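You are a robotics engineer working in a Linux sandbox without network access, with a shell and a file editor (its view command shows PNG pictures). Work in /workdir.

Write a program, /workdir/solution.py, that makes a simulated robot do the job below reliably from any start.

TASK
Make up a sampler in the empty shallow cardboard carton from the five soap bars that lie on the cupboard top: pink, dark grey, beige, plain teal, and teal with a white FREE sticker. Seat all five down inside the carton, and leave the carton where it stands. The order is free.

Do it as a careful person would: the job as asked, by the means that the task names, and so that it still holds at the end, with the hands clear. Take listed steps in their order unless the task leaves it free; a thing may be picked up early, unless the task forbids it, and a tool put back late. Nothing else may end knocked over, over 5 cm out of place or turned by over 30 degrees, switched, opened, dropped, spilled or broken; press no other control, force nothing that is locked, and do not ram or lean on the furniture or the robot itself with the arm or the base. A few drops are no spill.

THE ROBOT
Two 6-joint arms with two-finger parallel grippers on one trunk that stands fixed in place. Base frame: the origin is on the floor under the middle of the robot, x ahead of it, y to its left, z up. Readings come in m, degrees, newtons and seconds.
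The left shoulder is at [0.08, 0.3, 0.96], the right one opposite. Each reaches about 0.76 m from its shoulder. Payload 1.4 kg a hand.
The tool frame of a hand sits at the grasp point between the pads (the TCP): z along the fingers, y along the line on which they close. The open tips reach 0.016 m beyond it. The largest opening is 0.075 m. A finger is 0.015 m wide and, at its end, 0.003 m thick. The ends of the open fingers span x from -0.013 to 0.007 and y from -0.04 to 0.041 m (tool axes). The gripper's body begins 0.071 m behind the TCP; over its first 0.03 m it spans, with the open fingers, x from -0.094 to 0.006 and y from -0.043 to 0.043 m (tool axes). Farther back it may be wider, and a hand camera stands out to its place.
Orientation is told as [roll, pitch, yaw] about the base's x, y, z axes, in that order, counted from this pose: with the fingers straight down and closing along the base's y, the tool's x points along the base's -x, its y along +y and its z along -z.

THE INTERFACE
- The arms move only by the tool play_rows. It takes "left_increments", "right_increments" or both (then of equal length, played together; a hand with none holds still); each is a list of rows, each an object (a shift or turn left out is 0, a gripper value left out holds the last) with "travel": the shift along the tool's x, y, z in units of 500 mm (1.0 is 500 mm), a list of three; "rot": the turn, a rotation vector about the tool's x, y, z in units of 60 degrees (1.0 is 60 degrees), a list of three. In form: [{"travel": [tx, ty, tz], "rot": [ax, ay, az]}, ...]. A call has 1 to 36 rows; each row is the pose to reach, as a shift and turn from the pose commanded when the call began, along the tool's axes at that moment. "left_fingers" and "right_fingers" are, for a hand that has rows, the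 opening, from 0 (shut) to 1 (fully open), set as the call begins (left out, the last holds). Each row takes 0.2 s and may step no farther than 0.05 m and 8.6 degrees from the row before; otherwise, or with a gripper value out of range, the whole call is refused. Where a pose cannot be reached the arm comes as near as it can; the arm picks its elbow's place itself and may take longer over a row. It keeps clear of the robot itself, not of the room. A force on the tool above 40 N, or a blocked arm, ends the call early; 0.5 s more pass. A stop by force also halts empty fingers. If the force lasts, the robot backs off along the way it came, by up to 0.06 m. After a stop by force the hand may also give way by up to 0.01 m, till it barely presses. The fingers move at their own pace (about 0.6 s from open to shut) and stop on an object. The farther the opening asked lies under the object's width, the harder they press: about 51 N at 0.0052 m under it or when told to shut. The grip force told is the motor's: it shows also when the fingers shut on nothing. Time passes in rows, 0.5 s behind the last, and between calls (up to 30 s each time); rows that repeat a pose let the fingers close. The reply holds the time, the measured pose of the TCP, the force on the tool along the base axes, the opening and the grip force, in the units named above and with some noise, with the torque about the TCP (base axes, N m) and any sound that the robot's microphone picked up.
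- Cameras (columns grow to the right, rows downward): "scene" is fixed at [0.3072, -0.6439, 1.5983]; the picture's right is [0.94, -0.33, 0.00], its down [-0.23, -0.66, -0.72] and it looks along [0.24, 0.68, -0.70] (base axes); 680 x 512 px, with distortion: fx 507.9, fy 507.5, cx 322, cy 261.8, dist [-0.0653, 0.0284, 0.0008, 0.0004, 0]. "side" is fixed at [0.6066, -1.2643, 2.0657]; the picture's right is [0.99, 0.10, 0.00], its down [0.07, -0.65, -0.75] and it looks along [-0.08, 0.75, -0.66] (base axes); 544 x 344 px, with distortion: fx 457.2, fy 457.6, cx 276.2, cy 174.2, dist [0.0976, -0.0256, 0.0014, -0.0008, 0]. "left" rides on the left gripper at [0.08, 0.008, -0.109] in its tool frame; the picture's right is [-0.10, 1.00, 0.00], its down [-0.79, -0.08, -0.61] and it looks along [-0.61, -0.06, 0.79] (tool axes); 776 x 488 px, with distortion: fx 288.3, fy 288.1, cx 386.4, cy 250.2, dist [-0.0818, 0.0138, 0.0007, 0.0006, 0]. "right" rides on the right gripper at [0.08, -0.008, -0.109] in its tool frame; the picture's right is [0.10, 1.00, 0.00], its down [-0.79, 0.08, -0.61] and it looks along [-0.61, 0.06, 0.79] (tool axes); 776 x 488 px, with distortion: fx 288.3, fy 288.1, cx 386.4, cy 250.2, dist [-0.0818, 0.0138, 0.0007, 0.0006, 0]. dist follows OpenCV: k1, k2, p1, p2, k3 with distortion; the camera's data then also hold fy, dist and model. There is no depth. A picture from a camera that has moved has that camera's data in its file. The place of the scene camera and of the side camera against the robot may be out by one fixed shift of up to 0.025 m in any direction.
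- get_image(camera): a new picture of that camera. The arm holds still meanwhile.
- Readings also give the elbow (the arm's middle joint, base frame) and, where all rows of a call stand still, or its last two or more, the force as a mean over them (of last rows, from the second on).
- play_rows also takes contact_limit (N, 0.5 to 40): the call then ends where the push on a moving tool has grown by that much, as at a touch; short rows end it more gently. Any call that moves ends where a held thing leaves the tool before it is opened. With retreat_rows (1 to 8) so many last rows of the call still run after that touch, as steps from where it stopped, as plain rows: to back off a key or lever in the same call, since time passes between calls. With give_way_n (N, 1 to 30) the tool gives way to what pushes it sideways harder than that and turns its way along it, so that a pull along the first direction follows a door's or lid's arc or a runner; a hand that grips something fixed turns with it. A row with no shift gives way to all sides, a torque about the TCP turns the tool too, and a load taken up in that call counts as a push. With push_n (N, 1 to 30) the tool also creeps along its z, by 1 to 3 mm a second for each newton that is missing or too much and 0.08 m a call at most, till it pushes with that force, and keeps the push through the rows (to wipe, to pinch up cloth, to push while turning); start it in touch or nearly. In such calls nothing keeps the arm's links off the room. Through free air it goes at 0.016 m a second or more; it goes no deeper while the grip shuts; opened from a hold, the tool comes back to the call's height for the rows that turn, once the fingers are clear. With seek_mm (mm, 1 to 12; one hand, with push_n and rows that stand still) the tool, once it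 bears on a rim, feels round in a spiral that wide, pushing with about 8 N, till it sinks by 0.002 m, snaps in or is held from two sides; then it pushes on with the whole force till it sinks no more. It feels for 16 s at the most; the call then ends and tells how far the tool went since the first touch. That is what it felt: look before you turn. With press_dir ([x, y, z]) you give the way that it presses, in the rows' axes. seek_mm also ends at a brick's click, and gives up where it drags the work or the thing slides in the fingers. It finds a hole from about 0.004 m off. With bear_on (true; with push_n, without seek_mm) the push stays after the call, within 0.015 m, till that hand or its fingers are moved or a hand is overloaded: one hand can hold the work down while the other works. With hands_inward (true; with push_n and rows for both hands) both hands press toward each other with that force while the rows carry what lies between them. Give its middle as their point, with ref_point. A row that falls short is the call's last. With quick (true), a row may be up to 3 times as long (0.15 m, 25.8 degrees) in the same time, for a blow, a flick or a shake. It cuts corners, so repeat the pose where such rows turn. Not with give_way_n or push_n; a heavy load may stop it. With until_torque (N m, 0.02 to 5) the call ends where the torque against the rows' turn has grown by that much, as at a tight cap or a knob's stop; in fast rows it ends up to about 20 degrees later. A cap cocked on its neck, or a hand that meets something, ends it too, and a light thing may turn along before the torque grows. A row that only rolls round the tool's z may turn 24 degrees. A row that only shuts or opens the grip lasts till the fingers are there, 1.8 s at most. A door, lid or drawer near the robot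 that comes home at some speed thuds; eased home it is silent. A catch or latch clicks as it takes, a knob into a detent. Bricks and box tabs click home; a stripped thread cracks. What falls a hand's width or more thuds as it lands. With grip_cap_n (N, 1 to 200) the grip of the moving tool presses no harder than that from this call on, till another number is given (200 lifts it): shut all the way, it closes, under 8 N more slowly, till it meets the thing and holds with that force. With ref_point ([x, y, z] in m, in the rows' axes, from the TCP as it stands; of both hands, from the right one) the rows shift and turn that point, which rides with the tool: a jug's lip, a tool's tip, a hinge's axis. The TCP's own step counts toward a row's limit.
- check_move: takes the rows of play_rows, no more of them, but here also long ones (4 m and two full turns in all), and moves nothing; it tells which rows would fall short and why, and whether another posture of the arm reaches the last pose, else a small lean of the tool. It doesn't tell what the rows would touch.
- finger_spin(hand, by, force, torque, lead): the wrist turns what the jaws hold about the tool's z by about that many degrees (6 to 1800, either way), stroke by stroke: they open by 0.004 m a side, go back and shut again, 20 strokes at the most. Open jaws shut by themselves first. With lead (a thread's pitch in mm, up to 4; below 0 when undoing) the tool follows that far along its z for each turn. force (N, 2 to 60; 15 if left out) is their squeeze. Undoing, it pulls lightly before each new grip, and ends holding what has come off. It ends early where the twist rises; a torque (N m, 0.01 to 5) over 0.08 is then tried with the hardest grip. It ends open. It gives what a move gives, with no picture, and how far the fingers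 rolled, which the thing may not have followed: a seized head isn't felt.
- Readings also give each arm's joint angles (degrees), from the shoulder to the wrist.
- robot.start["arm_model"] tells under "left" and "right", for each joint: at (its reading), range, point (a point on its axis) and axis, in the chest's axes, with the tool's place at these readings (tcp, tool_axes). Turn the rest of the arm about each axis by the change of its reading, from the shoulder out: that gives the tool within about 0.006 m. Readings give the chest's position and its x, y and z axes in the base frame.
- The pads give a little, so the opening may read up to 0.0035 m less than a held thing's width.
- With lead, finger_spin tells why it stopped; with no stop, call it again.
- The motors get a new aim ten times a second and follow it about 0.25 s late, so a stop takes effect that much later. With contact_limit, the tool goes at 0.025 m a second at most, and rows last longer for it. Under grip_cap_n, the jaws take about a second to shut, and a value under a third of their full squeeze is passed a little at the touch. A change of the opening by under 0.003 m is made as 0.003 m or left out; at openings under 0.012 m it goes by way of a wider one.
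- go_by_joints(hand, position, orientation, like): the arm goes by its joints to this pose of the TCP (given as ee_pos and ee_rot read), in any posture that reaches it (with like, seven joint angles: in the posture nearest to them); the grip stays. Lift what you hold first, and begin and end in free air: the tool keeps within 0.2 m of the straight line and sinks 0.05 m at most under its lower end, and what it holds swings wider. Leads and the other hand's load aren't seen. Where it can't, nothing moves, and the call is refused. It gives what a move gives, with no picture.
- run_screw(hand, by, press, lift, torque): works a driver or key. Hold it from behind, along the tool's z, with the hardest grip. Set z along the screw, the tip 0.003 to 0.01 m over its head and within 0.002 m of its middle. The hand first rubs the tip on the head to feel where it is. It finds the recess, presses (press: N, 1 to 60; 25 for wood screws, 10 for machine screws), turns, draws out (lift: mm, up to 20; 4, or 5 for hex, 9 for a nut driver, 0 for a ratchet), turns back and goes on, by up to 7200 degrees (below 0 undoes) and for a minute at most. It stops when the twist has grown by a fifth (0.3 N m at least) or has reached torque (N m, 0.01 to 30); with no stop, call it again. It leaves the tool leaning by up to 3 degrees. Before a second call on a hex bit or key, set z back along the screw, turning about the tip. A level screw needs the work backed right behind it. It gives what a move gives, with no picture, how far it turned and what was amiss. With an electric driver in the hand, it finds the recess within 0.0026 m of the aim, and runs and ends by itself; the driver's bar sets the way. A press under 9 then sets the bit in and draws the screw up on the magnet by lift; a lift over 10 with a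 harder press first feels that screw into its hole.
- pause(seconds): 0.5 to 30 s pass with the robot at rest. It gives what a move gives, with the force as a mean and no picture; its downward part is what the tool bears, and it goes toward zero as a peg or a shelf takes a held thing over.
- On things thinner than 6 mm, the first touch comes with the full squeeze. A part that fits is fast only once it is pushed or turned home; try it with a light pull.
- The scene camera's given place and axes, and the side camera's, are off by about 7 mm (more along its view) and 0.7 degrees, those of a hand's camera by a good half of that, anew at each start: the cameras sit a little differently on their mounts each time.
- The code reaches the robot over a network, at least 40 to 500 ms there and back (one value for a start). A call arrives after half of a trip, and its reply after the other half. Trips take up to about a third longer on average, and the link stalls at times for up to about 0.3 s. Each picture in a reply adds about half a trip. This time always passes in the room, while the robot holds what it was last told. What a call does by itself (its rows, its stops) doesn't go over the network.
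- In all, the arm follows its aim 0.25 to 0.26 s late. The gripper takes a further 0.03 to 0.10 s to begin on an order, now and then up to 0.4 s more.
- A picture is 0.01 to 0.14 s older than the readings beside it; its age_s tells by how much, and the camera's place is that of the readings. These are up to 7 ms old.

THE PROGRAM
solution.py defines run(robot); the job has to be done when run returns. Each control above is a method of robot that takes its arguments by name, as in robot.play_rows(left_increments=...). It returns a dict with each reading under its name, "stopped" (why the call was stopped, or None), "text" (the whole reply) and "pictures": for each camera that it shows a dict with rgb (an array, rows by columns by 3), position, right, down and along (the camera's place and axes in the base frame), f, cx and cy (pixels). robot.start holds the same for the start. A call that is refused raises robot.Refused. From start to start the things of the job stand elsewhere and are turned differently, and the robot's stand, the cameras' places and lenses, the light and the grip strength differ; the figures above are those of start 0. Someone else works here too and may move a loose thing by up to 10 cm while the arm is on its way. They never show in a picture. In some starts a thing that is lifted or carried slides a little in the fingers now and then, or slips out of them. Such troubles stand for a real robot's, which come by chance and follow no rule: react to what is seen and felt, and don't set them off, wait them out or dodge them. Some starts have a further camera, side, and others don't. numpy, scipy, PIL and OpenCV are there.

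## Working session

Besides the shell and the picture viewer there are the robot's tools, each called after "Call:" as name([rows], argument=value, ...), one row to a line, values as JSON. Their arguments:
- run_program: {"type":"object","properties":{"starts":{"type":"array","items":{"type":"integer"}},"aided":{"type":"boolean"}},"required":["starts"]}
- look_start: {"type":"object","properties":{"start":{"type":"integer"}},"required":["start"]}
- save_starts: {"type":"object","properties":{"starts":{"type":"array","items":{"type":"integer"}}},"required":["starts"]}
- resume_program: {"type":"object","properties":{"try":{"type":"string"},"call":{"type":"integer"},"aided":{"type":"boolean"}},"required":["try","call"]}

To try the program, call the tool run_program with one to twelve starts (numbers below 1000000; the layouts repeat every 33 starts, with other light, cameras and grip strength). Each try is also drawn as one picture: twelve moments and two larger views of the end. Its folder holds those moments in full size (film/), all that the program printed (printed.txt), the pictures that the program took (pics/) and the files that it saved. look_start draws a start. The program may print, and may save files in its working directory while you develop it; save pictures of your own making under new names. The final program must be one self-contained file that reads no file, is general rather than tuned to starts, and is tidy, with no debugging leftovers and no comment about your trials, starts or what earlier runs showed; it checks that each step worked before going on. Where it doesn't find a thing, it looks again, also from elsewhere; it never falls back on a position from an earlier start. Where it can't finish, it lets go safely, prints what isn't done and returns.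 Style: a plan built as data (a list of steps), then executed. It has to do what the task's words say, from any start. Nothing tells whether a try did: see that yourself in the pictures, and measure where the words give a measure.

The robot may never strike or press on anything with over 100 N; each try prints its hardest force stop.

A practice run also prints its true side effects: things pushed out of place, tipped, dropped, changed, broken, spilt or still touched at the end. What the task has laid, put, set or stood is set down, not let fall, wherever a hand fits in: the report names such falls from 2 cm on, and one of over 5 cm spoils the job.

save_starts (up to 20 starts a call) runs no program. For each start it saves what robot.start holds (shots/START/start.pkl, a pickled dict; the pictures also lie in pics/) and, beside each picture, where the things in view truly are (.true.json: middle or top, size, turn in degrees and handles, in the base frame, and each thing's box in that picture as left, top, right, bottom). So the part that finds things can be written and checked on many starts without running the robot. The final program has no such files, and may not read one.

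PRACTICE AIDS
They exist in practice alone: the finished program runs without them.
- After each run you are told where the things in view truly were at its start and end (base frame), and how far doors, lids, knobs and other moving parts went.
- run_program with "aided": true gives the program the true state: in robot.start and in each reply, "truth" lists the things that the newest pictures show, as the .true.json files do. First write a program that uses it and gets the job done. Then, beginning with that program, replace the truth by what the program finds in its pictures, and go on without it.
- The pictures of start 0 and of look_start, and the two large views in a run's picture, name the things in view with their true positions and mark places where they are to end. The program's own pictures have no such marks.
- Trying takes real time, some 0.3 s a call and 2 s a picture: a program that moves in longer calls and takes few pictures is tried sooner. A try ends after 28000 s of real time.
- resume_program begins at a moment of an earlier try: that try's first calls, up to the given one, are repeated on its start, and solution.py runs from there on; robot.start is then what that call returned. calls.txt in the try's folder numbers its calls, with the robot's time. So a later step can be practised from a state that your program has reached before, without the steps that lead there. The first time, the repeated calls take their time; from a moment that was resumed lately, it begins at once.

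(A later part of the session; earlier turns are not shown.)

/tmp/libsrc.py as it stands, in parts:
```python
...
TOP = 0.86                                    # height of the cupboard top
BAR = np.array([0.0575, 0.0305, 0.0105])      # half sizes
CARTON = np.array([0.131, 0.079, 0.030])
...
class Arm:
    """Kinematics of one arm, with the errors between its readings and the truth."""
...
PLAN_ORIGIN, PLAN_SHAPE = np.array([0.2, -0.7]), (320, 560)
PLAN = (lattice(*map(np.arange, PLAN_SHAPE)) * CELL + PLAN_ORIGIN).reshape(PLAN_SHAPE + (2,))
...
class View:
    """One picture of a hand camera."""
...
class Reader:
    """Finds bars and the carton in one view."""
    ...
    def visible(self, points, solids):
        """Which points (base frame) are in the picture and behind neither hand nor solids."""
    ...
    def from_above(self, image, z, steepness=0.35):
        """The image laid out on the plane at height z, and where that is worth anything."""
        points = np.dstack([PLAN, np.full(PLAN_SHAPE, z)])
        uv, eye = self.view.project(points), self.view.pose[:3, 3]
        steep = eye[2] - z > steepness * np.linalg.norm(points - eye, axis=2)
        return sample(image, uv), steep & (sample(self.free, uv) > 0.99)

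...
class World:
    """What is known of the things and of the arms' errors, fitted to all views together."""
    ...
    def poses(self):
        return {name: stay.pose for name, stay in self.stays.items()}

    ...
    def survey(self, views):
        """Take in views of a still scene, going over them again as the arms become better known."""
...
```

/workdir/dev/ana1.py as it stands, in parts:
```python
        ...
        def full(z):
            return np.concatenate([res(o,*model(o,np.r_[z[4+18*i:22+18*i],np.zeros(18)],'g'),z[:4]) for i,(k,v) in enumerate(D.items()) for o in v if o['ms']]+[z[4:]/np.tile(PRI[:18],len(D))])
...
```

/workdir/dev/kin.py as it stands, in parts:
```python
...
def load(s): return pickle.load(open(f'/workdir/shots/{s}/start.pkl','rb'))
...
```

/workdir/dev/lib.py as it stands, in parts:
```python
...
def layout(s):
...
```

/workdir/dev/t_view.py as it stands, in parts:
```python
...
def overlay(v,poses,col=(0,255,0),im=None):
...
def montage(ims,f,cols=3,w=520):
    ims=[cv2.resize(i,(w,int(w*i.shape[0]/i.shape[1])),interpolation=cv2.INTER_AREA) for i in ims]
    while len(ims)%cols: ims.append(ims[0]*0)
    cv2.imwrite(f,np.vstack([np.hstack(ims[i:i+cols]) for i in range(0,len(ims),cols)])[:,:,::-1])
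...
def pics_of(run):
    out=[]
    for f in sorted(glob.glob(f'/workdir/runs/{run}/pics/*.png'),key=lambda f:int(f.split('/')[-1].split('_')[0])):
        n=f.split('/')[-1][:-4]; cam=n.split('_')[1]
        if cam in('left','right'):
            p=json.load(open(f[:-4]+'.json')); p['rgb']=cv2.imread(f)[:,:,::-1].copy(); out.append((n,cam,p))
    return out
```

```bash
cd /workdir; cat src/30_world.py src/40_reach.py
```

```text
# ------------------------------------------------------------------------------------- world

WOBBLE = np.repeat([0.003, 0.0008], 3)        # what the arm model leaves unexplained in one view


class Stay:
    """A thing for as long as it lies in one place."""

    def __init__(self, name, pose):
        self.name, self.pose = name, pose


class Sighting:
    """A fit as a whitened measurement of a pose in the camera's frame."""

    def __init__(self, stay, seen, fit):
        values, vectors = np.linalg.eigh(fit.hessian)
        values = np.sqrt(np.maximum(values, 1e-6))
        self.stay, self.seen, self.unseen = stay, seen, inv(seen)
        self.root, self.rest = (vectors * values).T, vectors.T @ fit.gradient / values

    def misfit(self, pose):
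        return self.root @ unscrew(self.unseen @ pose) + self.rest


class World:
    """What is known of the things and of the arms' errors, fitted to all views together."""

    def __init__(self, arms):
        self.arms, self.views, self.stays, self.grippers = arms, [], {}, {}
        self.bare = np.zeros(PLAN_SHAPE, bool)

    def poses(self):
        return {name: stay.pose for name, stay in self.stays.items()}

    def solids(self, but=()):
        return [box for name, stay in self.stays.items() if name not in but for box in solids_of(name, stay.pose)]

    def resting(self, stay):
        """The nearest pose in which the thing would lie flat on something, and how surely it does."""
        x, y, z = stay.pose[:3, 3]
        levels, spread = [TOP + (CARTON if stay.name == "carton" else BAR)[2]], 1.0
        if stay.name != "carton" and "carton" in self.stays and in_carton(self.stays["carton"].pose, stay.pose):
            levels, spread = FLOOR + BAR[2] * np.array([1, 3]), 4.0
        level = min(levels, key=lambda height: abs(height - z))
        return flat(x, y, level, yaw_of(stay.pose)), np.array([0.006, 0.006, 1, 1, 1, 0.0004]) * spread

    def solve(self, tolerances=(4, 4, 4)):
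        """Robust least squares over the arms' errors, each view's wobble and each thing's pose."""
        stays = list({id(s.stay): s.stay for view in self.views for s in view.sightings}.values())
        sizes = [(arm, 18) for arm in self.arms] + [(item, 6) for item in self.views + stays]
        ends = np.cumsum([size for _, size in sizes])
        place = {item: np.arange(end - size, end) for (item, size), end in zip(sizes, ends)}
        for tolerance in tolerances:
            hessian, gradient = np.eye(ends[-1]), np.zeros(ends[-1])

            def add(index, change, misfit, scale=np.inf):
                weighted = change.T / (1 + misfit @ misfit / scale**2)
                hessian[np.ix_(index, index)] += weighted @ change
                gradient[index] += weighted @ misfit

            for arm in self.arms:
                pivot = rigid(shift=arm.foot)
                errors = np.r_[unscrew(inv(pivot) @ arm.base @ pivot), arm.zeros, unscrew(arm.seat)]
                add(place[arm], np.diag(1 / arm.SPREAD), errors / arm.SPREAD)
                if arm in self.grippers:
                    own, mount = self.grippers[arm], arm.mount @ arm.seat
                    add(place[arm][12:], -own.root @ adjoint(mount), own.misfit(inv(mount)))
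            for view in self.views:
                arm = view.arm
                add(place[view], np.diag(1 / WOBBLE), unscrew(view.wobble) / WOBBLE)
                frames = [adjoint(arm.base @ frame) for frame in arm.frames(view.joints + arm.zeros)[:6]]
                moves = np.column_stack([frames[0], *[f[:, :3] @ axis for f, axis in zip(frames, arm.AXES)],
                                         adjoint(view.pose), adjoint(view.pose)])
                for sighting in view.sightings:
                    pose = sighting.stay.pose
                    add(np.r_[place[arm], place[view], place[sighting.stay]],
                        sighting.root @ np.c_[-adjoint(inv(pose)) @ moves, np.eye(6)],
                        sighting.misfit(inv(view.pose) @ pose), tolerance)
            for stay in stays:
                rest, spread = self.resting(stay)
                add(place[stay], np.diag(1 / spread), unscrew(inv(rest) @ stay.pose) / spread, tolerance)
            step = -np.linalg.solve(hessian, gradient)
            for arm in self.arms:
                base, zeros, seat = step[place[arm]].reshape(3, 6)
                pivot = rigid(shift=arm.foot)
                arm.base = arm.base @ pivot @ screw(base) @ inv(pivot)
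                arm.zeros, arm.seat = arm.zeros + zeros, arm.seat @ screw(seat)
            for view in self.views:
                view.wobble = view.wobble @ screw(step[place[view]])
                view.locate()
            for stay in stays:
                stay.pose = stay.pose @ screw(step[place[stay]])

    def read(self, view, search):
        """Fits of the things in one view, by name: where they are expected, else wherever they show."""
        reader, fits = Reader(view), {}

        def accept(fit):
            if fit and fit.name == "teal":
                known = [n for n in self.stays if n.endswith("teal") and gap(self.stays[n].pose, fit.pose) < 0.02]
                fit = fit._replace(name=known[0]) if known else None
            if fit and (fit.name not in fits or fit.quality > fits[fit.name].quality):
                fits[fit.name] = fit

        for name, stay in self.stays.items():
            fit = reader.fit_carton if name == "carton" else reader.fit_bar
            accept(fit(stay.pose, self.solids(but=[name])))
        if search:
            walls = self.solids(but=NAMES)
            for seed in reader.label_seeds():
                if all(gap(seed, fit.pose) > 0.015 for fit in fits.values() if fit.name != "carton"):
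                    accept(reader.fit_bar(seed, walls))
        return fits

    def record(self, view, fits):
        view.sightings = [Sighting(self.stays.setdefault(name, Stay(name, fit.pose)), inv(view.pose) @ fit.pose, fit)
                          for name, fit in fits.items()]

    def survey(self, views):
        """Take in views of a still scene, going over them again as the arms become better known."""
        self.views += views
        for arm in self.arms:
            own = [view for view in self.views if view.arm is arm and view.width > OPEN - 0.001]
            fit = fit_gripper(own) if own else None
            if fit:
                self.grippers[arm] = Sighting(None, fit.pose, fit)
                arm.seat = inv(fit.pose @ arm.mount)
        for search in (True, True, False):
            for view in views:
                view.locate()
                self.record(view, self.read(view, search))
            self.solve((1000, 300, 100, 30, 10, 4, 4))
            if "carton" not in self.stays:
                pose = find_carton(np.mean([Reader(view).carton_votes() for view in views], axis=0) * 2)
                if pose is not None:
                    self.stays["carton"] = Stay("carton", pose)


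def gap(pose, other):
    return np.linalg.norm(pose[:3, 3] - other[:3, 3])


def in_carton(carton, pose):
    return (abs((inv(carton) @ pose)[:2, 3]) < CARTON[:2]).all()


# ----------------------------------------------------------------------- reach and clearance

RELEASE = 0.067                               # opening at which a bar is let go
TIP_HEIGHT = 0.002                            # of the fingertips over a gripped bar's underside
# Boxes (least corner, greatest corner) round the hand's plate, motor, camera stalk and camera.
HAND_BOXES = (((-0.096, -0.046, -0.102), (0.008, 0.046, -0.071)),
              ((-0.080, -0.036, -0.210), (-0.008, 0.036, -0.102)),
              ((-0.008, -0.018, -0.148), (0.090, 0.018, -0.123)),
              ((0.073, -0.024, -0.136), (0.105, 0.024, -0.104)))


def box_edges(low, high):
    ends = lattice(*zip(low, high))
    return [(a, b) for a, b in itertools.combinations(ends, 2) if (a != b).sum() == 1]


@functools.lru_cache(maxsize=None)
def hand_points(width):
    """Points on the edges of the hand (tool frame)."""
    fingers = finger_points(width)
    edges = [pair for finger in fingers for a, b in zip(finger, finger[1:]) for pair in zip(a, b)]
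    edges += [(piece[1], piece[3]) for finger in fingers for piece in finger[2:]]
    body = [edge for box in HAND_BOXES for edge in box_edges(*box)]
    return np.vstack([fingers.reshape(-1, 3), along_edges(edges, 0.007)[0], along_edges(body, 0.012)[0],
                      *[lattice(*zip(*box)) for box in HAND_BOXES]])


BAR_POINTS = np.vstack([corners(BAR), along_edges([e for e in box_edges(-BAR, BAR) if e[0][2] == e[1][2]], 0.012)[0]])


def clearance(points, things):
    """How far sets of points (..., n, 3) stay from things; height over them counts threefold."""
    least = np.full(points.shape[:-2], 0.05)
    for name, pose in things.items():
        half, local = CARTON if name == "carton" else BAR, put(inv(pose), points)
        beside = np.maximum(abs(local[..., 0]) - half[0], abs(local[..., 1]) - half[1])
        if name == "carton":
            beside = abs(beside + WALL / 2) - WALL / 2
        least = np.minimum(least, np.maximum(beside, 3 * (local[..., 2] - half[2])).min(-1))
    return least


def lowest(poses, points):
    return (poses[..., 2, :3] @ points.T).min(-1) + poses[..., 2, 3]


def standing(poses, points, height):
    """The poses moved up or down until the lowest of the points is at that height."""
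    poses = poses.copy()
    poses[..., 2, 3] += height - lowest(poses, points)
    return poses


def squeeze(room, least, ample):
    """Cost of having little room: none from ample on, 1 at least, impossible below."""
    return np.where(room < least, np.inf, (np.maximum(ample - room, 0) / (ample - least)) ** 2)


def grip_pose(lean, offset):
    """The tool in the frame of a bar that it holds across its width, short of its middle."""
    pose = hand_pose((-offset, 0, 0), 0, np.radians(lean))
    return standing(pose, finger_points(2 * BAR[1]).reshape(-1, 3), TIP_HEIGHT - BAR[2])


GRIPS = {(lean, offset): grip_pose(lean, offset) for lean in (0, 14, 26, 37, 46) for offset in (0, 0.018, 0.035)}
ENDS = rigid([(0, 0, 0), (0, 0, np.pi)])


def hover(arm, tools, height):
    """Poses over the given ones, drawn back towards the shoulder as far as the reach demands."""
    inward = arm.foot - tools[..., :3, 3]
    inward *= (1, 1, 0) / np.linalg.norm(inward[..., :2], axis=-1, keepdims=True)
    overs, short = tools.copy(), np.ones(len(tools), bool)
    for back in (0, 0.008, 0.016, 0.028, 0.045):
        overs[short, :3, 3] = (tools[:, :3, 3] + back * inward + height[..., None] * UP)[short]
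        short[short] = arm.slack(overs[short]) < 0
    return overs, ~short


def rate(arm, tools, points, things, ground=TOP):
    """Cost of bringing the points, which ride with the tool, down to each pose, and from where."""
    cost, overs = squeeze(arm.slack(tools), 0, 0.2) * 0.6, tools.copy()
    live = np.flatnonzero(np.isfinite(cost))
    if len(live):
        heights = tools[live, 2, :3] @ points.T + tools[live, 2, 3:]
        points = points[(heights < RIM + 0.006).any(0)]
        live = live[heights.min(1) > ground - 1e-4]
        room = clearance(put(tools[live], points), things)
        live, room = live[room >= 0.0025], room[room >= 0.0025]
    result = np.full(len(tools), np.inf)
    if len(live):
        overs[live], reached = hover(arm, tools[live], RIM + 0.014 - lowest(tools[live], points))
        way = (overs[live] - tools[live])[:, :3, 3]
        aslant = np.flatnonzero(abs(way[:, :2]).sum(1) > 0)
        for share in (0.2, 0.4, 0.6, 0.8):
            passing = put(tools[live[aslant]], points) + share * way[aslant, None]
            room[aslant] = np.minimum(room[aslant], clearance(passing, things))
        result[live] = np.where(reached, cost[live] + 2 * squeeze(room, 0.0025, 0.010), np.inf)
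    return result, overs


def pick_options(arm, bar, things, twists=(0, -7, 7)):
    """For each grip: its cost, the tool's pose at the bar and the pose over it."""
    options, turns = {}, np.radians(twists)
    for key, grip in GRIPS.items():
        pivot = rigid(shift=(-key[1], 0, 0))
        bars = (bar @ ENDS[:, None] @ pivot @ rigid(np.outer(turns, UP)) @ inv(pivot)).reshape(-1, 4, 4)
        cost, overs = rate(arm, bars @ grip, hand_points(OPEN), things)
        cost += np.tile(abs(turns), 2) * 3 + squeeze(clearance(put(bars, BAR_POINTS), things), -0.003, 0) + key[1] * 8
        best = cost.argmin()
        options[key] = cost[best], bars[best] @ grip, overs[best]
    return options


# Ways to hold a bar askew while setting it down: pitch (far end up) and roll, in degrees.
SLANTS = [(pitch, roll) for pitch in (0, 7, -7) for roll in (0, 7, -7, 14, -14, 20, -20)
          if abs(pitch) + abs(roll) <= 21]


def place_options(arm, grip, slots, things, slants=SLANTS):
    """For each slot: the cost of setting a bar down there, the tool's pose and the pose over it."""
    points = np.vstack([hand_points(RELEASE), put(inv(grip), BAR_POINTS)])
    best = np.full(len(slots), np.inf), slots.copy(), slots.copy()
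    for end, (pitch, roll) in itertools.product(ENDS, np.radians(slants)):
        slant = rigid((roll, 0, 0)) @ rigid((0, -pitch, 0))
        tools = slots @ (end @ standing(slant @ grip, points, 0.0012 - BAR[2]))
        fall = BAR[0] * abs(np.sin(pitch)) + BAR[1] * abs(np.sin(roll))
        cost, overs = rate(arm, tools, points, things)
        cost += fall * 70
        better = cost < best[0]
        for kept, new in zip(best, (cost, tools, overs)):
            kept[better] = new[better]
    return best


Shove = namedtuple("Shove", "cost over start end leave")
# Attitudes of the shut hand for a shove: heading against the arm's own, lean, roll (degrees).
ATTITUDES = np.radians(lattice(range(-60, 61, 15), (0, 15, 27, 38, 47, 54, 60), (-100, -80, -50, 0, 50, 80, 100)))


def shove_option(arm, bar, spot, travel, things):
    """The best way to slide a bar by travel, the shut fingers bearing on this spot of its side."""
    points, ground = hand_points(0.0), bar[2, 3] - BAR[2]
    axis = int(abs(spot[1]) / BAR[1] > abs(spot[0]) / BAR[0])
    outward, sideways = bar[:3, axis] * np.sign(spot[axis]), bar[:3, 1 - axis]
    contact = put(bar, np.array([[*spot, 0]]))[0]
    heading, lean, roll = ATTITUDES.T
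    heading = heading + np.arctan2(*(contact - arm.foot)[1::-1])
    attitudes = hand_pose(contact, heading, lean) @ rigid(np.outer(roll, UP))
    best = Shove(np.inf, None, None, None, None)
    for height in (0.005, 0.010, 0.013):
        starts = standing(attitudes, points[:8 * len(FINGER)], ground + height)
        placed = put(starts, points) - contact
        low = (placed[..., 2] < BAR[2] + 0.001) & (points[:, 2] > -0.05)
        depth = np.where(low, -placed @ outward, -np.inf)
        leading = depth > depth.max(1, keepdims=True) - 0.003
        beside = (placed @ sideways * leading).sum(1) / leading.sum(1)
        starts[:, :3, 3] += np.outer(depth.max(1) + 0.005, outward) - np.outer(beside, sideways)
        ends = shifted(starts, travel - 0.005 * outward - (height - 0.005) * UP)
        cost, overs = rate(arm, starts, points, things, ground)
        cost += squeeze(clearance(put(starts, points[points[:, 2] <= -0.05]), {"bar": bar}), 0.003, 0.01)
        later, leaves = rate(arm, ends, points, things, ground)
        cost += later + rate(arm, shifted(starts, travel / 2), points, things, ground)[0] + 60 * height
        cost += np.maximum(starts[:, :3, 2] @ outward, 0) * 2 + abs(starts[:, :3, 2] @ sideways)
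        at = cost.argmin()
        if cost[at] < best.cost:
            best = Shove(cost[at], overs[at], starts[at], ends[at], leaves[at])
    return best
```

```bash
cd /workdir; cat src/60_motion.py dev/lib.py dev/xbase.py dev/build.py dev/x3.py dev/t_view.py
```

```text
# ------------------------------------------------------------------------------------ motion

class Trouble(Exception):
    """A step did not go as planned."""


def blend(a, b, share):
    """Poses on the straight way from a to b."""
    share = np.asarray(share, float)[..., None]
    pose = a @ rigid(share * unscrew(inv(a) @ b)[:3])
    pose[..., :3, 3] = a[:3, 3] + share * (b[:3, 3] - a[:3, 3])
    return pose


def apart(a, b):
    """Distance and angle between two poses."""
    step = unscrew(inv(a) @ b)
    return np.linalg.norm(step[3:]), np.linalg.norm(step[:3])


class Driver:
    """Moves the arms to true poses, by way of their error models and readings."""

    def __init__(self, robot):
        self.robot, self.reply = robot, robot.start

    def joints(self, arm):
        return arm.invert(arm.reading(self.reply))

    def tool(self, arm):
        return arm.tool(self.joints(arm))

    def width(self, arm):
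        return self.reply[arm.name + "_width"]

    def view(self, arm):
        return View(arm, self.robot.get_image(camera=arm.name)["pictures"][arm.name], self.width(arm))

    def play(self, arm, poses, **options):
        """Pass through poses, given as they should read, and come to rest at the last."""
        poses = list(poses) + [poses[-1]]
        for first in range(0, len(poses), 36):
            origin = inv(arm.reading(self.reply))
            steps = [unscrew(origin @ pose) for pose in poses[first:first + 36]]
            rows = [{"travel": (s[3:] / 0.5).tolist(), "rot": (np.degrees(s[:3]) / 60).tolist()} for s in steps]
            self.reply = self.robot.play_rows(**{arm.name + "_increments": rows}, **options)
            if self.reply["stopped"]:
                raise Trouble(f"the {arm.name} arm was stopped: {self.reply['stopped']}")

    def follow(self, arm, way, stride, **options):
        """Play way(share), for share from 0 to 1, in as few rows as the stride allows."""
        for count in itertools.count(1):
            poses = [way(share) for share in np.linspace(0, 1, count + 1)]
            if all(np.all(np.less(apart(a, b), (stride, 3 * stride))) for a, b in zip(poses, poses[1:])):
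                return self.play(arm, poses[1:], **options)

    def swing(self, arm, pose, stride=0.04):
        """Go by the joints, through free air."""
        begin, end = self.joints(arm), arm.joints_for(pose)
        self.follow(arm, lambda share: arm.frames(begin + share * (end - begin))[-1], stride)

    def line(self, arm, pose, stride=0.02, **options):
        begin, end = arm.reading(self.reply), arm.frames(arm.joints_for(pose))[-1]
        self.follow(arm, lambda share: blend(begin, end, share), stride, **options)

    def settle(self, arm, pose, within=0.0012, tries=3):
        """Work off what the soft joints have left undone; tells how far off the tool remains."""
        for _ in range(tries):
            if np.all(np.less(apart(self.tool(arm), pose), (within, 6 * within))):
                break
            self.line(arm, pose)
        return gap(self.tool(arm), pose)

    def fingers(self, arm, width, rows=4):
        share = float(np.clip(width / OPEN, 0, 1))
        self.play(arm, [arm.reading(self.reply)] * rows, **{arm.name + "_fingers": share})
        return self.width(arm)
import build
open('/tmp/libsrc.py','w').write(build.source())
exec(compile(build.source(),'/tmp/libsrc.py','exec'))
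import pickle,time,sys
np.set_printoptions(precision=2,suppress=True,linewidth=200)
def truth_poses(tr):
    bars=[t for t in tr if t['name']=='soap bar']; k=dict(zip(NAMES[:4],bars))
    for t in tr:
        if t['name']=='soap carton': k['carton']=t
        if t['name']=='stickered soap bar': k['stickered teal']=t
    return {n:flat(*t['centre'][:2],TOP+(CARTON if n=='carton' else BAR)[2],np.radians(t['yaw'])) for n,t in k.items()}
def perr(a,b):
    return np.r_[(a[:3,3]-b[:3,3])*1000,(np.degrees(yaw_of(a)-yaw_of(b))+90)%180-90]
import json,glob
def layout(s):
    out={}
    for f in sorted(glob.glob(f'/workdir/shots/{s}/pics/*.true.json'),key=lambda f:'scene' not in f):
        for t in json.load(open(f))['things']: out[(t['name'],tuple(t['centre']))]=t
    T=list(out.values()); bars=[t for t in T if t['name']=='soap bar']
    right=[t for t in bars if t['centre'][1]<0]; left=sorted([t for t in bars if t['centre'][1]>0],key=lambda t:t['centre'][0])
    k={'dark grey':right[0]}; k.update(zip(('pink','beige','plain teal'),left))
    for t in T:
        if t['name']=='soap carton': k['carton']=t
        if t['name']=='stickered soap bar': k['stickered teal']=t
    return {n:flat(*t['centre'][:2],TOP+(CARTON if n=='carton' else BAR)[2],np.radians(t['yaw'])) for n,t in k.items()}
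ST0=pickle.load(open('/workdir/shots/0/start.pkl','rb'))
def ideal(): return [Arm(h,ST0) for h in('left','right')]
import pickle,time
np.set_printoptions(precision=1,suppress=True,linewidth=200)
LOG=open('log.txt','w'); PICS=[]
def say(*a): print(*a,file=LOG,flush=True)
def truth_poses(tr):
    bars=[t for t in tr if t['name']=='soap bar']; k=dict(zip(NAMES[:4],bars))
    for t in tr:
        if t['name']=='soap carton': k['carton']=t
        if t['name']=='stickered soap bar': k['stickered teal']=t
    return {n:flat(*t['centre'][:2],TOP+(CARTON if n=='carton' else BAR)[2],np.radians(t['yaw'])) for n,t in k.items()}
def perr(a,b): return np.r_[(a[:3,3]-b[:3,3])*1000,(np.degrees(yaw_of(a)-yaw_of(b))+90)%180-90]
SURVEY=[(0.42,0.30,1.06,0,25,0),(0.40,0.33,0.99,25,8,0),(0.46,0.29,1.0,-45,25,0),(0.58,0.24,1.03,0,35,0),(0.50,0.14,1.02,15,35,0),(0.44,0.14,1.06,-35,25,0)]
def spose(arm,s): return hand_pose((s[0],s[1]*arm.side,s[2]),np.radians(s[3])*arm.side,np.radians(s[4]),np.radians(s[5])*arm.side)
class X:
    def __init__(s,robot,state=None):
        s.robot=robot; s.d=Driver(robot)
        if state:
            s.w=pickle.loads(open(state,'rb').read()) if False else None
        s.L,s.R=Arm('left',robot.start),Arm('right',robot.start); s.w=World([s.L,s.R])
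    def park(s,a): s.d.swing(a,spose(a,(.30,.40,1.10,10,35,0)))
    def survey(s,arms=None):
        V=[]
        for a in s.w.arms:
            s.d.line(a,shifted(s.d.tool(a),(0,0,.08)),.04); s.park(a)
        for a in arms or s.w.arms:
            for p in SURVEY:
                s.d.swing(a,spose(a,p)); V.append(s.d.view(a))
            s.park(a)
        t=time.time(); s.w.survey(V); say('survey %.0fs'%(time.time()-t),[''.join(x.stay.name[0] if x.stay.name!='plain teal' else 't' for x in v.sightings) for v in V])
    def look(s,a,search=False):
        v=s.d.view(a); f=s.w.read(v,search); s.w.views.append(v); s.w.record(v,f); s.w.solve(); say('look',[(n,round(float(np.linalg.norm(x.misfit(inv(v.pose)@x.stay.pose))),1)) for n,x in zip(f,v.sightings)]); return v,f
    def truth(s,cam='scene',show=True):
        r=s.robot.get_image(camera=cam); T=[t for t in r['truth'] if 'soap' in t['name']]
        if show: say('  truth',[(t['centre'],t['yaw']) for t in T])
        return T
    def st(s,a,tag='',goal=None):
        T=s.d.tool(a); r=s.d.reply
        say(tag,'tcp',T[:3,3]*1000,'' if goal is None else 'err %s %s'%((T[:3,3]-goal[:3,3])*1000,np.degrees(unscrew(T@inv(goal))[:3])),'F',r[a.name+'_force'],'w',r[a.name+'_width'],r[a.name+'_gripper_force'])
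    def go(s,a,T,tag=''):
        s.d.line(a,T); s.st(a,tag+' 1st',T); s.d.settle(a,T); s.st(a,tag+' set',T)
def low(T,width): return put(T,finger_points(width).reshape(-1,3))[:,2].min()
def grasp_at(bar,off,lean,flip,clear=.002):
    h=yaw_of(bar)+np.pi*flip; T=hand_pose(bar[:3,3]-off*np.array([np.cos(h),np.sin(h),0]),h,np.radians(lean))
    return shifted(T,(0,0,bar[2,3]-BAR[2]+clear-low(T,.06)))
import glob,sys
def source(extra=(),upto='99'):
    s=''.join(open(f).read() for f in sorted(glob.glob('/workdir/src/*.py')) if f.split('/')[-1][:2]<=upto)
    return s+''.join('\n\n'+open(f).read() for f in extra)
if __name__=='__main__':
    upto='99'; a=sys.argv[1:]
    if a and a[0].isdigit(): upto=a.pop(0)
    open('/workdir/solution.py','w').write(source(a,upto))
def run(robot):
    x=X(robot); d=x.d; w=x.w; L,R=x.L,x.R
    x.survey([L]); n='plain teal'
    def tr():
        T=x.truth('scene',False); p=w.poses()[n][:3,3]; t=min(T,key=lambda t:np.linalg.norm(t['centre'][:2]-p[:2]))
        say('  truth',t['centre'],t['yaw'])
    a=L; tr()
    for rep in range(2):
        bar=w.poses()[n]; things={m:p for m,p in w.poses().items() if m=='carton'}
        ok=[k for k,v in pick_options(a,bar,things).items() if v[0]<2.5]; say('grips',ok)
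        if len(ok)>3: break
        inw=(a.foot-bar[:3,3])*(1,1,0); inw/=np.linalg.norm(inw); l=inw@bar[:3,:3]
        spot=(.03*np.sign(l[0]),-BAR[1]*np.sign(l[1])); o=shove_option(a,bar,spot,inw*.09,things); say('cost',o.cost,'lean',np.degrees(np.arccos(-o.start[2,2])))
        d.fingers(a,0); d.swing(a,o.over); d.settle(a,o.over,.004,1); x.st(a,'over',o.over)
        for sh in(.5,.8,1,1): d.line(a,blend(o.over,o.start,sh)); x.st(a,'down',o.start)
        for sh in(.25,.5,.75,1): g=blend(o.start,o.end,sh); d.line(a,g,.01); x.st(a,'pull',g)
        d.line(a,o.leave); d.settle(a,o.leave,.004,1); tr()
        d.swing(a,spose(a,SURVEY[3])); v=d.view(a); f=w.read(v,True)
        if n not in f: say('lost'); break
        w.stays[n]=Stay(n,f[n].pose); w.views.append(v); w.record(v,{n:f[n]}); w.solve()
from lib import *
def overlay(v,poses,col=(0,255,0),im=None):
    im=(255*(v.rgb/255.)**.7).astype(np.uint8) if im is None else im
    for n,p in poses.items():
        half=CARTON if n=='carton' else BAR; E=corners(half)
        for a,b in itertools.combinations(E,2):
            if (a!=b).sum()==1 and (n=='carton' or (a[2]>0 and b[2]>0)):
                P=a+np.outer(np.linspace(0,1,10),b-a)
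                if put(inv(v.pose)@p,P)[:,2].min()>.02: cv2.polylines(im,[np.int32(v.project(P,p)*16)],False,col,1,cv2.LINE_AA,4)
    return im
def montage(ims,f,cols=3,w=520):
    ims=[cv2.resize(i,(w,int(w*i.shape[0]/i.shape[1])),interpolation=cv2.INTER_AREA) for i in ims]
    while len(ims)%cols: ims.append(ims[0]*0)
    cv2.imwrite(f,np.vstack([np.hstack(ims[i:i+cols]) for i in range(0,len(ims),cols)])[:,:,::-1])
import json,glob
def pics_of(run):
    out=[]
    for f in sorted(glob.glob(f'/workdir/runs/{run}/pics/*.png'),key=lambda f:int(f.split('/')[-1].split('_')[0])):
        n=f.split('/')[-1][:-4]; cam=n.split('_')[1]
        if cam in('left','right'):
            p=json.load(open(f[:-4]+'.json')); p['rgb']=cv2.imread(f)[:,:,::-1].copy(); out.append((n,cam,p))
    return out
```

```bash
cd /workdir; cat dev/t_survey.py; ls runs/007_start14/pics | head -40; cat runs/007_start14/log.txt | head; ls runs/007_start14; cat runs/007_start14/calls.txt | head -20
```

```text
from lib import *
for run in sys.argv[1:]:
    L=pickle.load(open(f'../runs/{run}/log.pkl','rb')); s=int(run.split('start')[1]); st=pickle.load(open(f'../shots/{s}/start.pkl','rb'))
    arms={h:Arm(h,st) for h in('left','right')}; w=World(list(arms.values())); T=truth_poses(L[0]['truth'])
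    V=[]
    for h in arms: V+=[View(arms[h],e['pic'],.075) for e in [e for e in L if e['cam']==h][-7:]]
    t=time.time(); w.survey(V); print(run,'%.1fs'%(time.time()-t),[''.join(s.stay.name[0] if s.stay.name!='plain teal' else 't' for s in v.sightings) for v in V])
    for n,p in w.poses().items(): print('  ',n,perr(p,T[n]) if n in T else p[:3,3],end='')
    print()
    for a in w.arms: print('  ',np.degrees(a.zeros),unscrew(a.seat)[3:]*1000,np.round([np.linalg.norm(s.misfit(inv(v.pose)@s.stay.pose)) for v in V if v.arm is a for s in v.sightings],0))
000_left.json
000_left.png
000_right.json
000_right.png
000_scene.json
000_scene.png
000_side.json
000_side.png
007_left.json
007_left.png
010_left.json
010_left.png
012_left.json
012_left.png
015_left.json
015_left.png
017_left.json
017_left.png
020_left.json
020_left.png
022_scene.json
022_scene.png
039_scene.json
039_scene.png
041_left.json
041_left.png
survey 10s ['bpt', 'bp', 'bpt', 't', 'bpt', 'pts']
  truth [0.665, 0.165, 0.87] 84.0
grips []
cost 1.555342424415784 lean 38.00000000000003
over tcp [699.7 219.6 946.1] err [-0.9  1.  -2.6] [ 0.1  0.4 -0.1] F [-2.3, 1.4, -1.2] w 0.0 42.1
down tcp [704.5 218.2 917.3] err [-4.1  0.7 37.8] [0.2 0.1 0. ] F [-3.3, 1.5, 0.5] w 0.0 41.9
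down tcp [708.7 217.6 895.1] err [ 0.2  0.  15.5] [ 0.2 -0.5  0. ] F [-0.4, 0.6, 2.2] w 0.0 41.8
down tcp [708.7 217.4 879.3] err [ 0.1 -0.1 -0.3] [ 0.2 -0.1  0. ] F [3.3, -0.8, 2.4] w 0.0 41.8
down tcp [708.3 217.7 877.8] err [-0.3  0.2 -1.7] [0.1 0.1 0.1] F [2.1, -0.7, 0.9] w 0.0 41.5
pull tcp [691.5 222.8 878.2] err [ 6.2  0.4 -1.4] [-0.4 -1.4  0.1] F [10.9, -1.9, 1.2] w 0.0 41.6
calls.txt
film
film.png
log.txt
pics
printed.txt
solution.py
1 1.5 s play_rows
2 3.8 s play_rows
3 5.2 s play_rows
4 7.6 s play_rows
5 9.8 s play_rows
6 10.1 s get_image
7 12.4 s play_rows
8 12.8 s get_image
9 16.3 s play_rows
10 16.7 s get_image
11 19.5 s play_rows
12 19.9 s get_image
13 22.0 s play_rows
14 22.4 s get_image
15 25.2 s play_rows
16 25.6 s get_image
17 28.9 s play_rows
18 38.8 s get_image
19 41.5 s play_rows
20 46.0 s play_rows
```

```bash
cd /workdir/dev; cat > t6.py <<'E'
from t_view import *
run=sys.argv[1]; s=int(run.split('start')[1]); st=pickle.load(open(f'../shots/{s}/start.pkl','rb'))
arms={h:Arm(h,st) for h in('left','right')}; w=World(list(arms.values()))
P=[p for p in pics_of(run) if not p[0].startswith('000')][:6]
V=[View(arms[c],p,.075) for n,c,p in P]
w.survey(V); print({n:p[:3,3] for n,p in w.poses().items()})
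ims=[]
for v in V:
    r=Reader(v); ims.append(overlay(v,w.poses()))
    card=(r.tint[...,1]>0.36)&(r.tint[...,0]>0.05)
    ims.append(np.dstack([np.clip(r.tint[...,1]*300,0,255),card*255,np.clip(r.tint[...,0]*500,0,255)]).astype(np.uint8))
montage(ims,'../view/a.png',4,420)
E
python3 t6.py 007_start14
```

```text
{'beige': array([0.55, 0.35, 0.87]), 'pink': array([0.53, 0.23, 0.87]), 'plain teal': array([0.66, 0.17, 0.87]), 'stickered teal': array([ 0.46, -0.21,  0.87])}
```

View /workdir/view/a.png

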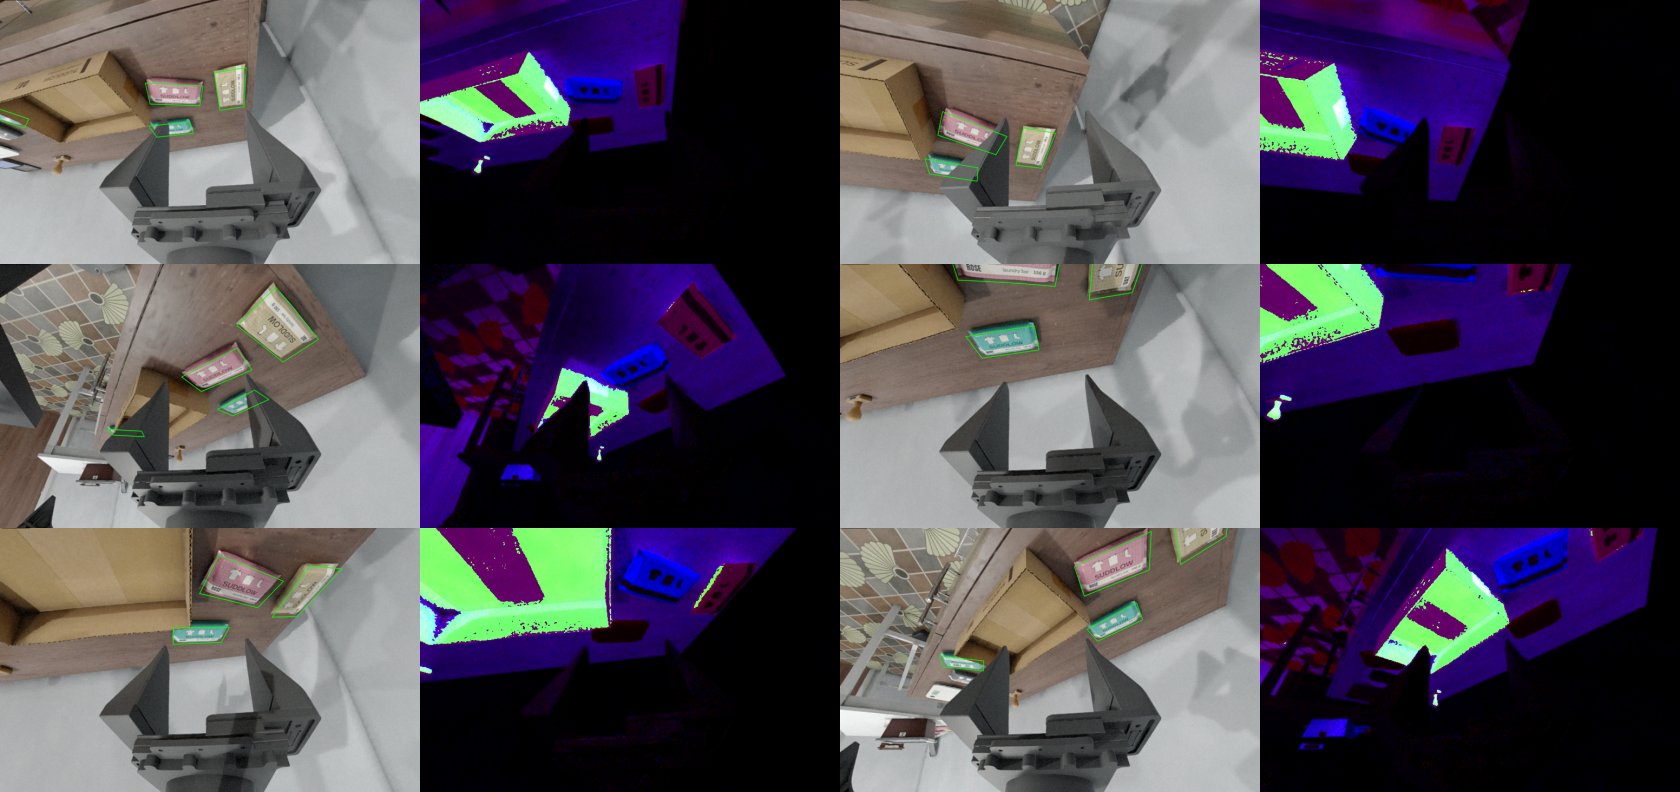

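```bash
cd /workdir/dev; cat > t7.py <<'E'
from t_view import *
for s in range(20):
    st=pickle.load(open(f'../shots/{s}/start.pkl','rb')); out=[]
    for h in('left','right'):
        a=Arm(h,st); v=View(a,st['pictures'][h],.075); r=Reader(v)
        t=r.tint[r.free>0]; br=r.soft[r.free>0].mean(1)
        col=t[(t[:,0]>0.03)&(br>25)]
        hist=np.histogram(col[:,1],np.arange(0,.75,.05))[0]
        out.append(' '.join('%2d'%min(99,x//1000) for x in hist))
    print('%2d'%s,' | '.join(out))
E
python3 t7.py
```

```text
 0 11 25 26 36 29 15  3  0  1  0  1  2  0  0 | 17 45 48 40 33 18  7  2  0  0  0  0  0  0
 1  9 16 12 24 30  9  0  0  3  2  0  0  0  0 | 20 46 36 47 32 21 17  0  0  0  0  0  0  0
 2  5 16 23 34 32 15  7  3  7  0  0  0  0  0 | 13 34 33 47 32 17 17  7  3  1  0  0  0  0
 3  4 34 33 36 19  8  2  1  7  5  1  4  0  0 | 24 34 35 49 34 25  6  1  0  0  0  0  0  0
 4  6 27 27 39 26 10  5  4  5  0  2  0  0  0 | 19 37 41 50 34 17 14  3  1  0  0  0  0  0
 5  8 15 13 27 30 10  5  2  2  0  0  0  0  0 | 12 44 43 45 32 24 14  4  0  0  0  0  0  0
 6  3 13 16 38 36 16  6  1  4  2  1  3  0  0 | 10 54 60 43 23  3 19  6  3  0  0  0  0  0
 7  5 20 28 36 35 14  9  3  1  0  5  2  0  0 | 11 35 39 44 29 23 21  7  0  0  0  0  0  0
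 8  5 15 20 40 28 15  9  2  3  0  1  1  0  0 | 15 39 45 44 21  6 10 12  8  1  0  0  0  0
 9  7 35 28 32 17  5  1  3 15  0  1  0  0  0 | 10 49 55 45 19 11  9  5  5  0  0  0  0  0
10 11 15 13 19 24 15  0  1  4  0  0  0  0  0 | 15 33 27 39 40 39 14  0  0  0  0  0  0  0
11  3 12 20 43 29 19  4  2  4  1  4  1  0  0 | 11 45 53 42 25  8 15  5  2  0  0  0  0  0
12  5 25 40 29 19  7  7  5  9  0  5  1  0  0 | 12 56 60 42 17 15 13  3  0  0  0  0  0  0
13  7 18 21 35 26 16  5  4  0  0  2  1  0  0 | 10 55 63 36 17 17 13  0  0  0  0  0  0  0
14  5 29 45 31 14 11  7  3  6  2  1  1  0  0 | 13 46 48 42 18 10 14  7  0  0  0  0  0  0
15  3 26 42 41 21 12  2  2  7  1  8  0  0  0 | 14 33 31 54 34 32 15  0  0  0  0  0  0  0
16  9 30 27 43 34 13  0  1  4  1  2  1  0  0 | 13 41 42 47 37 34 11  0  0  0  0  0  0  0
17  5 25 22 37 34 15  7  5  1  0  3  0  0  0 | 18 53 36 44 29 14  6  1  0  0  0  0  0  0
18  4 15 16 39 38 20 12  3  1  0  1  0  0  0 | 13 49 50 47 18  5 14 13  2  1  0  0  0  0
19  8 18 25 29 33 15  2  1  7  2  0  0  0  0 | 17 29 31 44 30 18 16  9  5  2  0  0  0  0
```

```bash
cd /workdir/dev; cat > t7.py <<'E'
from t_view import *
for s in range(20):
    st=pickle.load(open(f'../shots/{s}/start.pkl','rb')); out=[]; T=layout(s)
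    for h in('left','right'):
        a=Arm(h,st); v=View(a,st['pictures'][h],.075); r=Reader(v)
        t,ok=r.from_above(r.tint,TOP,.25)
        P=np.dstack([PLAN,np.full(PLAN_SHAPE,TOP)])
        area=(PLAN[...,0]>.45)&(PLAN[...,0]<.75)&(PLAN[...,1]>-.44)&(PLAN[...,1]<.33)&ok
        sol=[(p,(CARTON if n=='carton' else BAR)+.02) for n,p in T.items()]
        wood=area&r.visible(P,sol)
        c=area&~r.visible(P,[(T['carton'],CARTON-(.02,.02,.01))])
        f=lambda m:str(np.round(np.percentile(t[m],(5,50,95),axis=0).T*100).astype(int).tolist()) if m.sum()>50 else '-'
        out.append(f(wood)+' card '+f(c))
    print('%2d'%s,' | '.join(out))
E
python3 t7.py
```

```text
 0 [[8, 11, 23], [4, 5, 12]] card [[19, 21, 35], [29, 32, 57]] | [[16, 20, 29], [8, 12, 25]] card [[20, 21, 35], [23, 30, 91]]
 1 [[20, 23, 26], [9, 14, 17]] card - | [[12, 19, 21], [4, 9, 11]] card [[20, 21, 24], [27, 32, 34]]
 2 - card [[20, 30, 51], [30, 41, 70]] | - card [[21, 22, 37], [33, 35, 51]]
 3 [[20, 29, 44], [11, 19, 33]] card [[20, 29, 32], [29, 45, 48]] | [[18, 22, 30], [4, 5, 26]] card [[19, 23, 36], [29, 37, 93]]
 4 [[16, 22, 26], [7, 13, 19]] card [[22, 26, 28], [33, 41, 43]] | [[16, 19, 28], [7, 10, 20]] card [[19, 21, 26], [29, 31, 39]]
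 5 [[15, 20, 23], [6, 13, 18]] card - | [[18, 20, 27], [9, 11, 20]] card [[20, 21, 36], [30, 31, 94]]
 6 - card [[19, 27, 31], [30, 43, 48]] | [[18, 23, 27], [7, 12, 14]] card [[20, 21, 25], [30, 32, 36]]
 7 - card [[20, 24, 42], [32, 39, 55]] | - card [[20, 21, 24], [31, 33, 36]]
 8 - card [[19, 22, 34], [25, 32, 43]] | - card [[20, 24, 35], [29, 39, 50]]
 9 [[21, 24, 29], [12, 16, 20]] card [[28, 30, 46], [30, 41, 44]] | [[20, 22, 43], [9, 12, 36]] card [[19, 22, 32], [29, 37, 44]]
10 - card [[33, 34, 38], [34, 41, 44]] | - card [[19, 20, 24], [27, 30, 33]]
11 - card [[19, 26, 31], [29, 41, 77]] | [[7, 22, 30], [6, 11, 21]] card [[20, 22, 27], [30, 33, 38]]
12 [[21, 22, 23], [11, 12, 13]] card [[21, 29, 41], [31, 42, 55]] | [[1, 21, 24], [1, 9, 14]] card [[20, 20, 25], [28, 30, 35]]
13 - card [[20, 21, 36], [32, 33, 91]] | [[18, 21, 24], [7, 11, 13]] card [[19, 20, 24], [27, 30, 34]]
14 [[20, 24, 31], [8, 12, 16]] card [[18, 20, 32], [26, 35, 47]] | [[8, 20, 28], [4, 11, 15]] card [[18, 20, 36], [28, 32, 53]]
15 - card [[19, 27, 39], [28, 41, 55]] | [[18, 27, 30], [9, 23, 29]] card [[19, 19, 25], [26, 30, 33]]
16 [[11, 13, 26], [4, 6, 18]] card [[23, 28, 51], [39, 42, 61]] | [[19, 23, 30], [10, 16, 26]] card [[19, 20, 23], [26, 30, 31]]
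17 [[12, 20, 32], [5, 12, 29]] card [[21, 23, 38], [33, 36, 88]] | [[15, 18, 25], [5, 7, 13]] card [[19, 22, 40], [28, 33, 91]]
18 - card [[19, 20, 31], [27, 31, 41]] | [[18, 20, 22], [9, 10, 12]] card [[20, 22, 34], [29, 36, 49]]
19 [[9, 10, 12], [3, 4, 5]] card [[26, 28, 49], [42, 44, 94]] | - card [[22, 25, 35], [35, 38, 49]]
```

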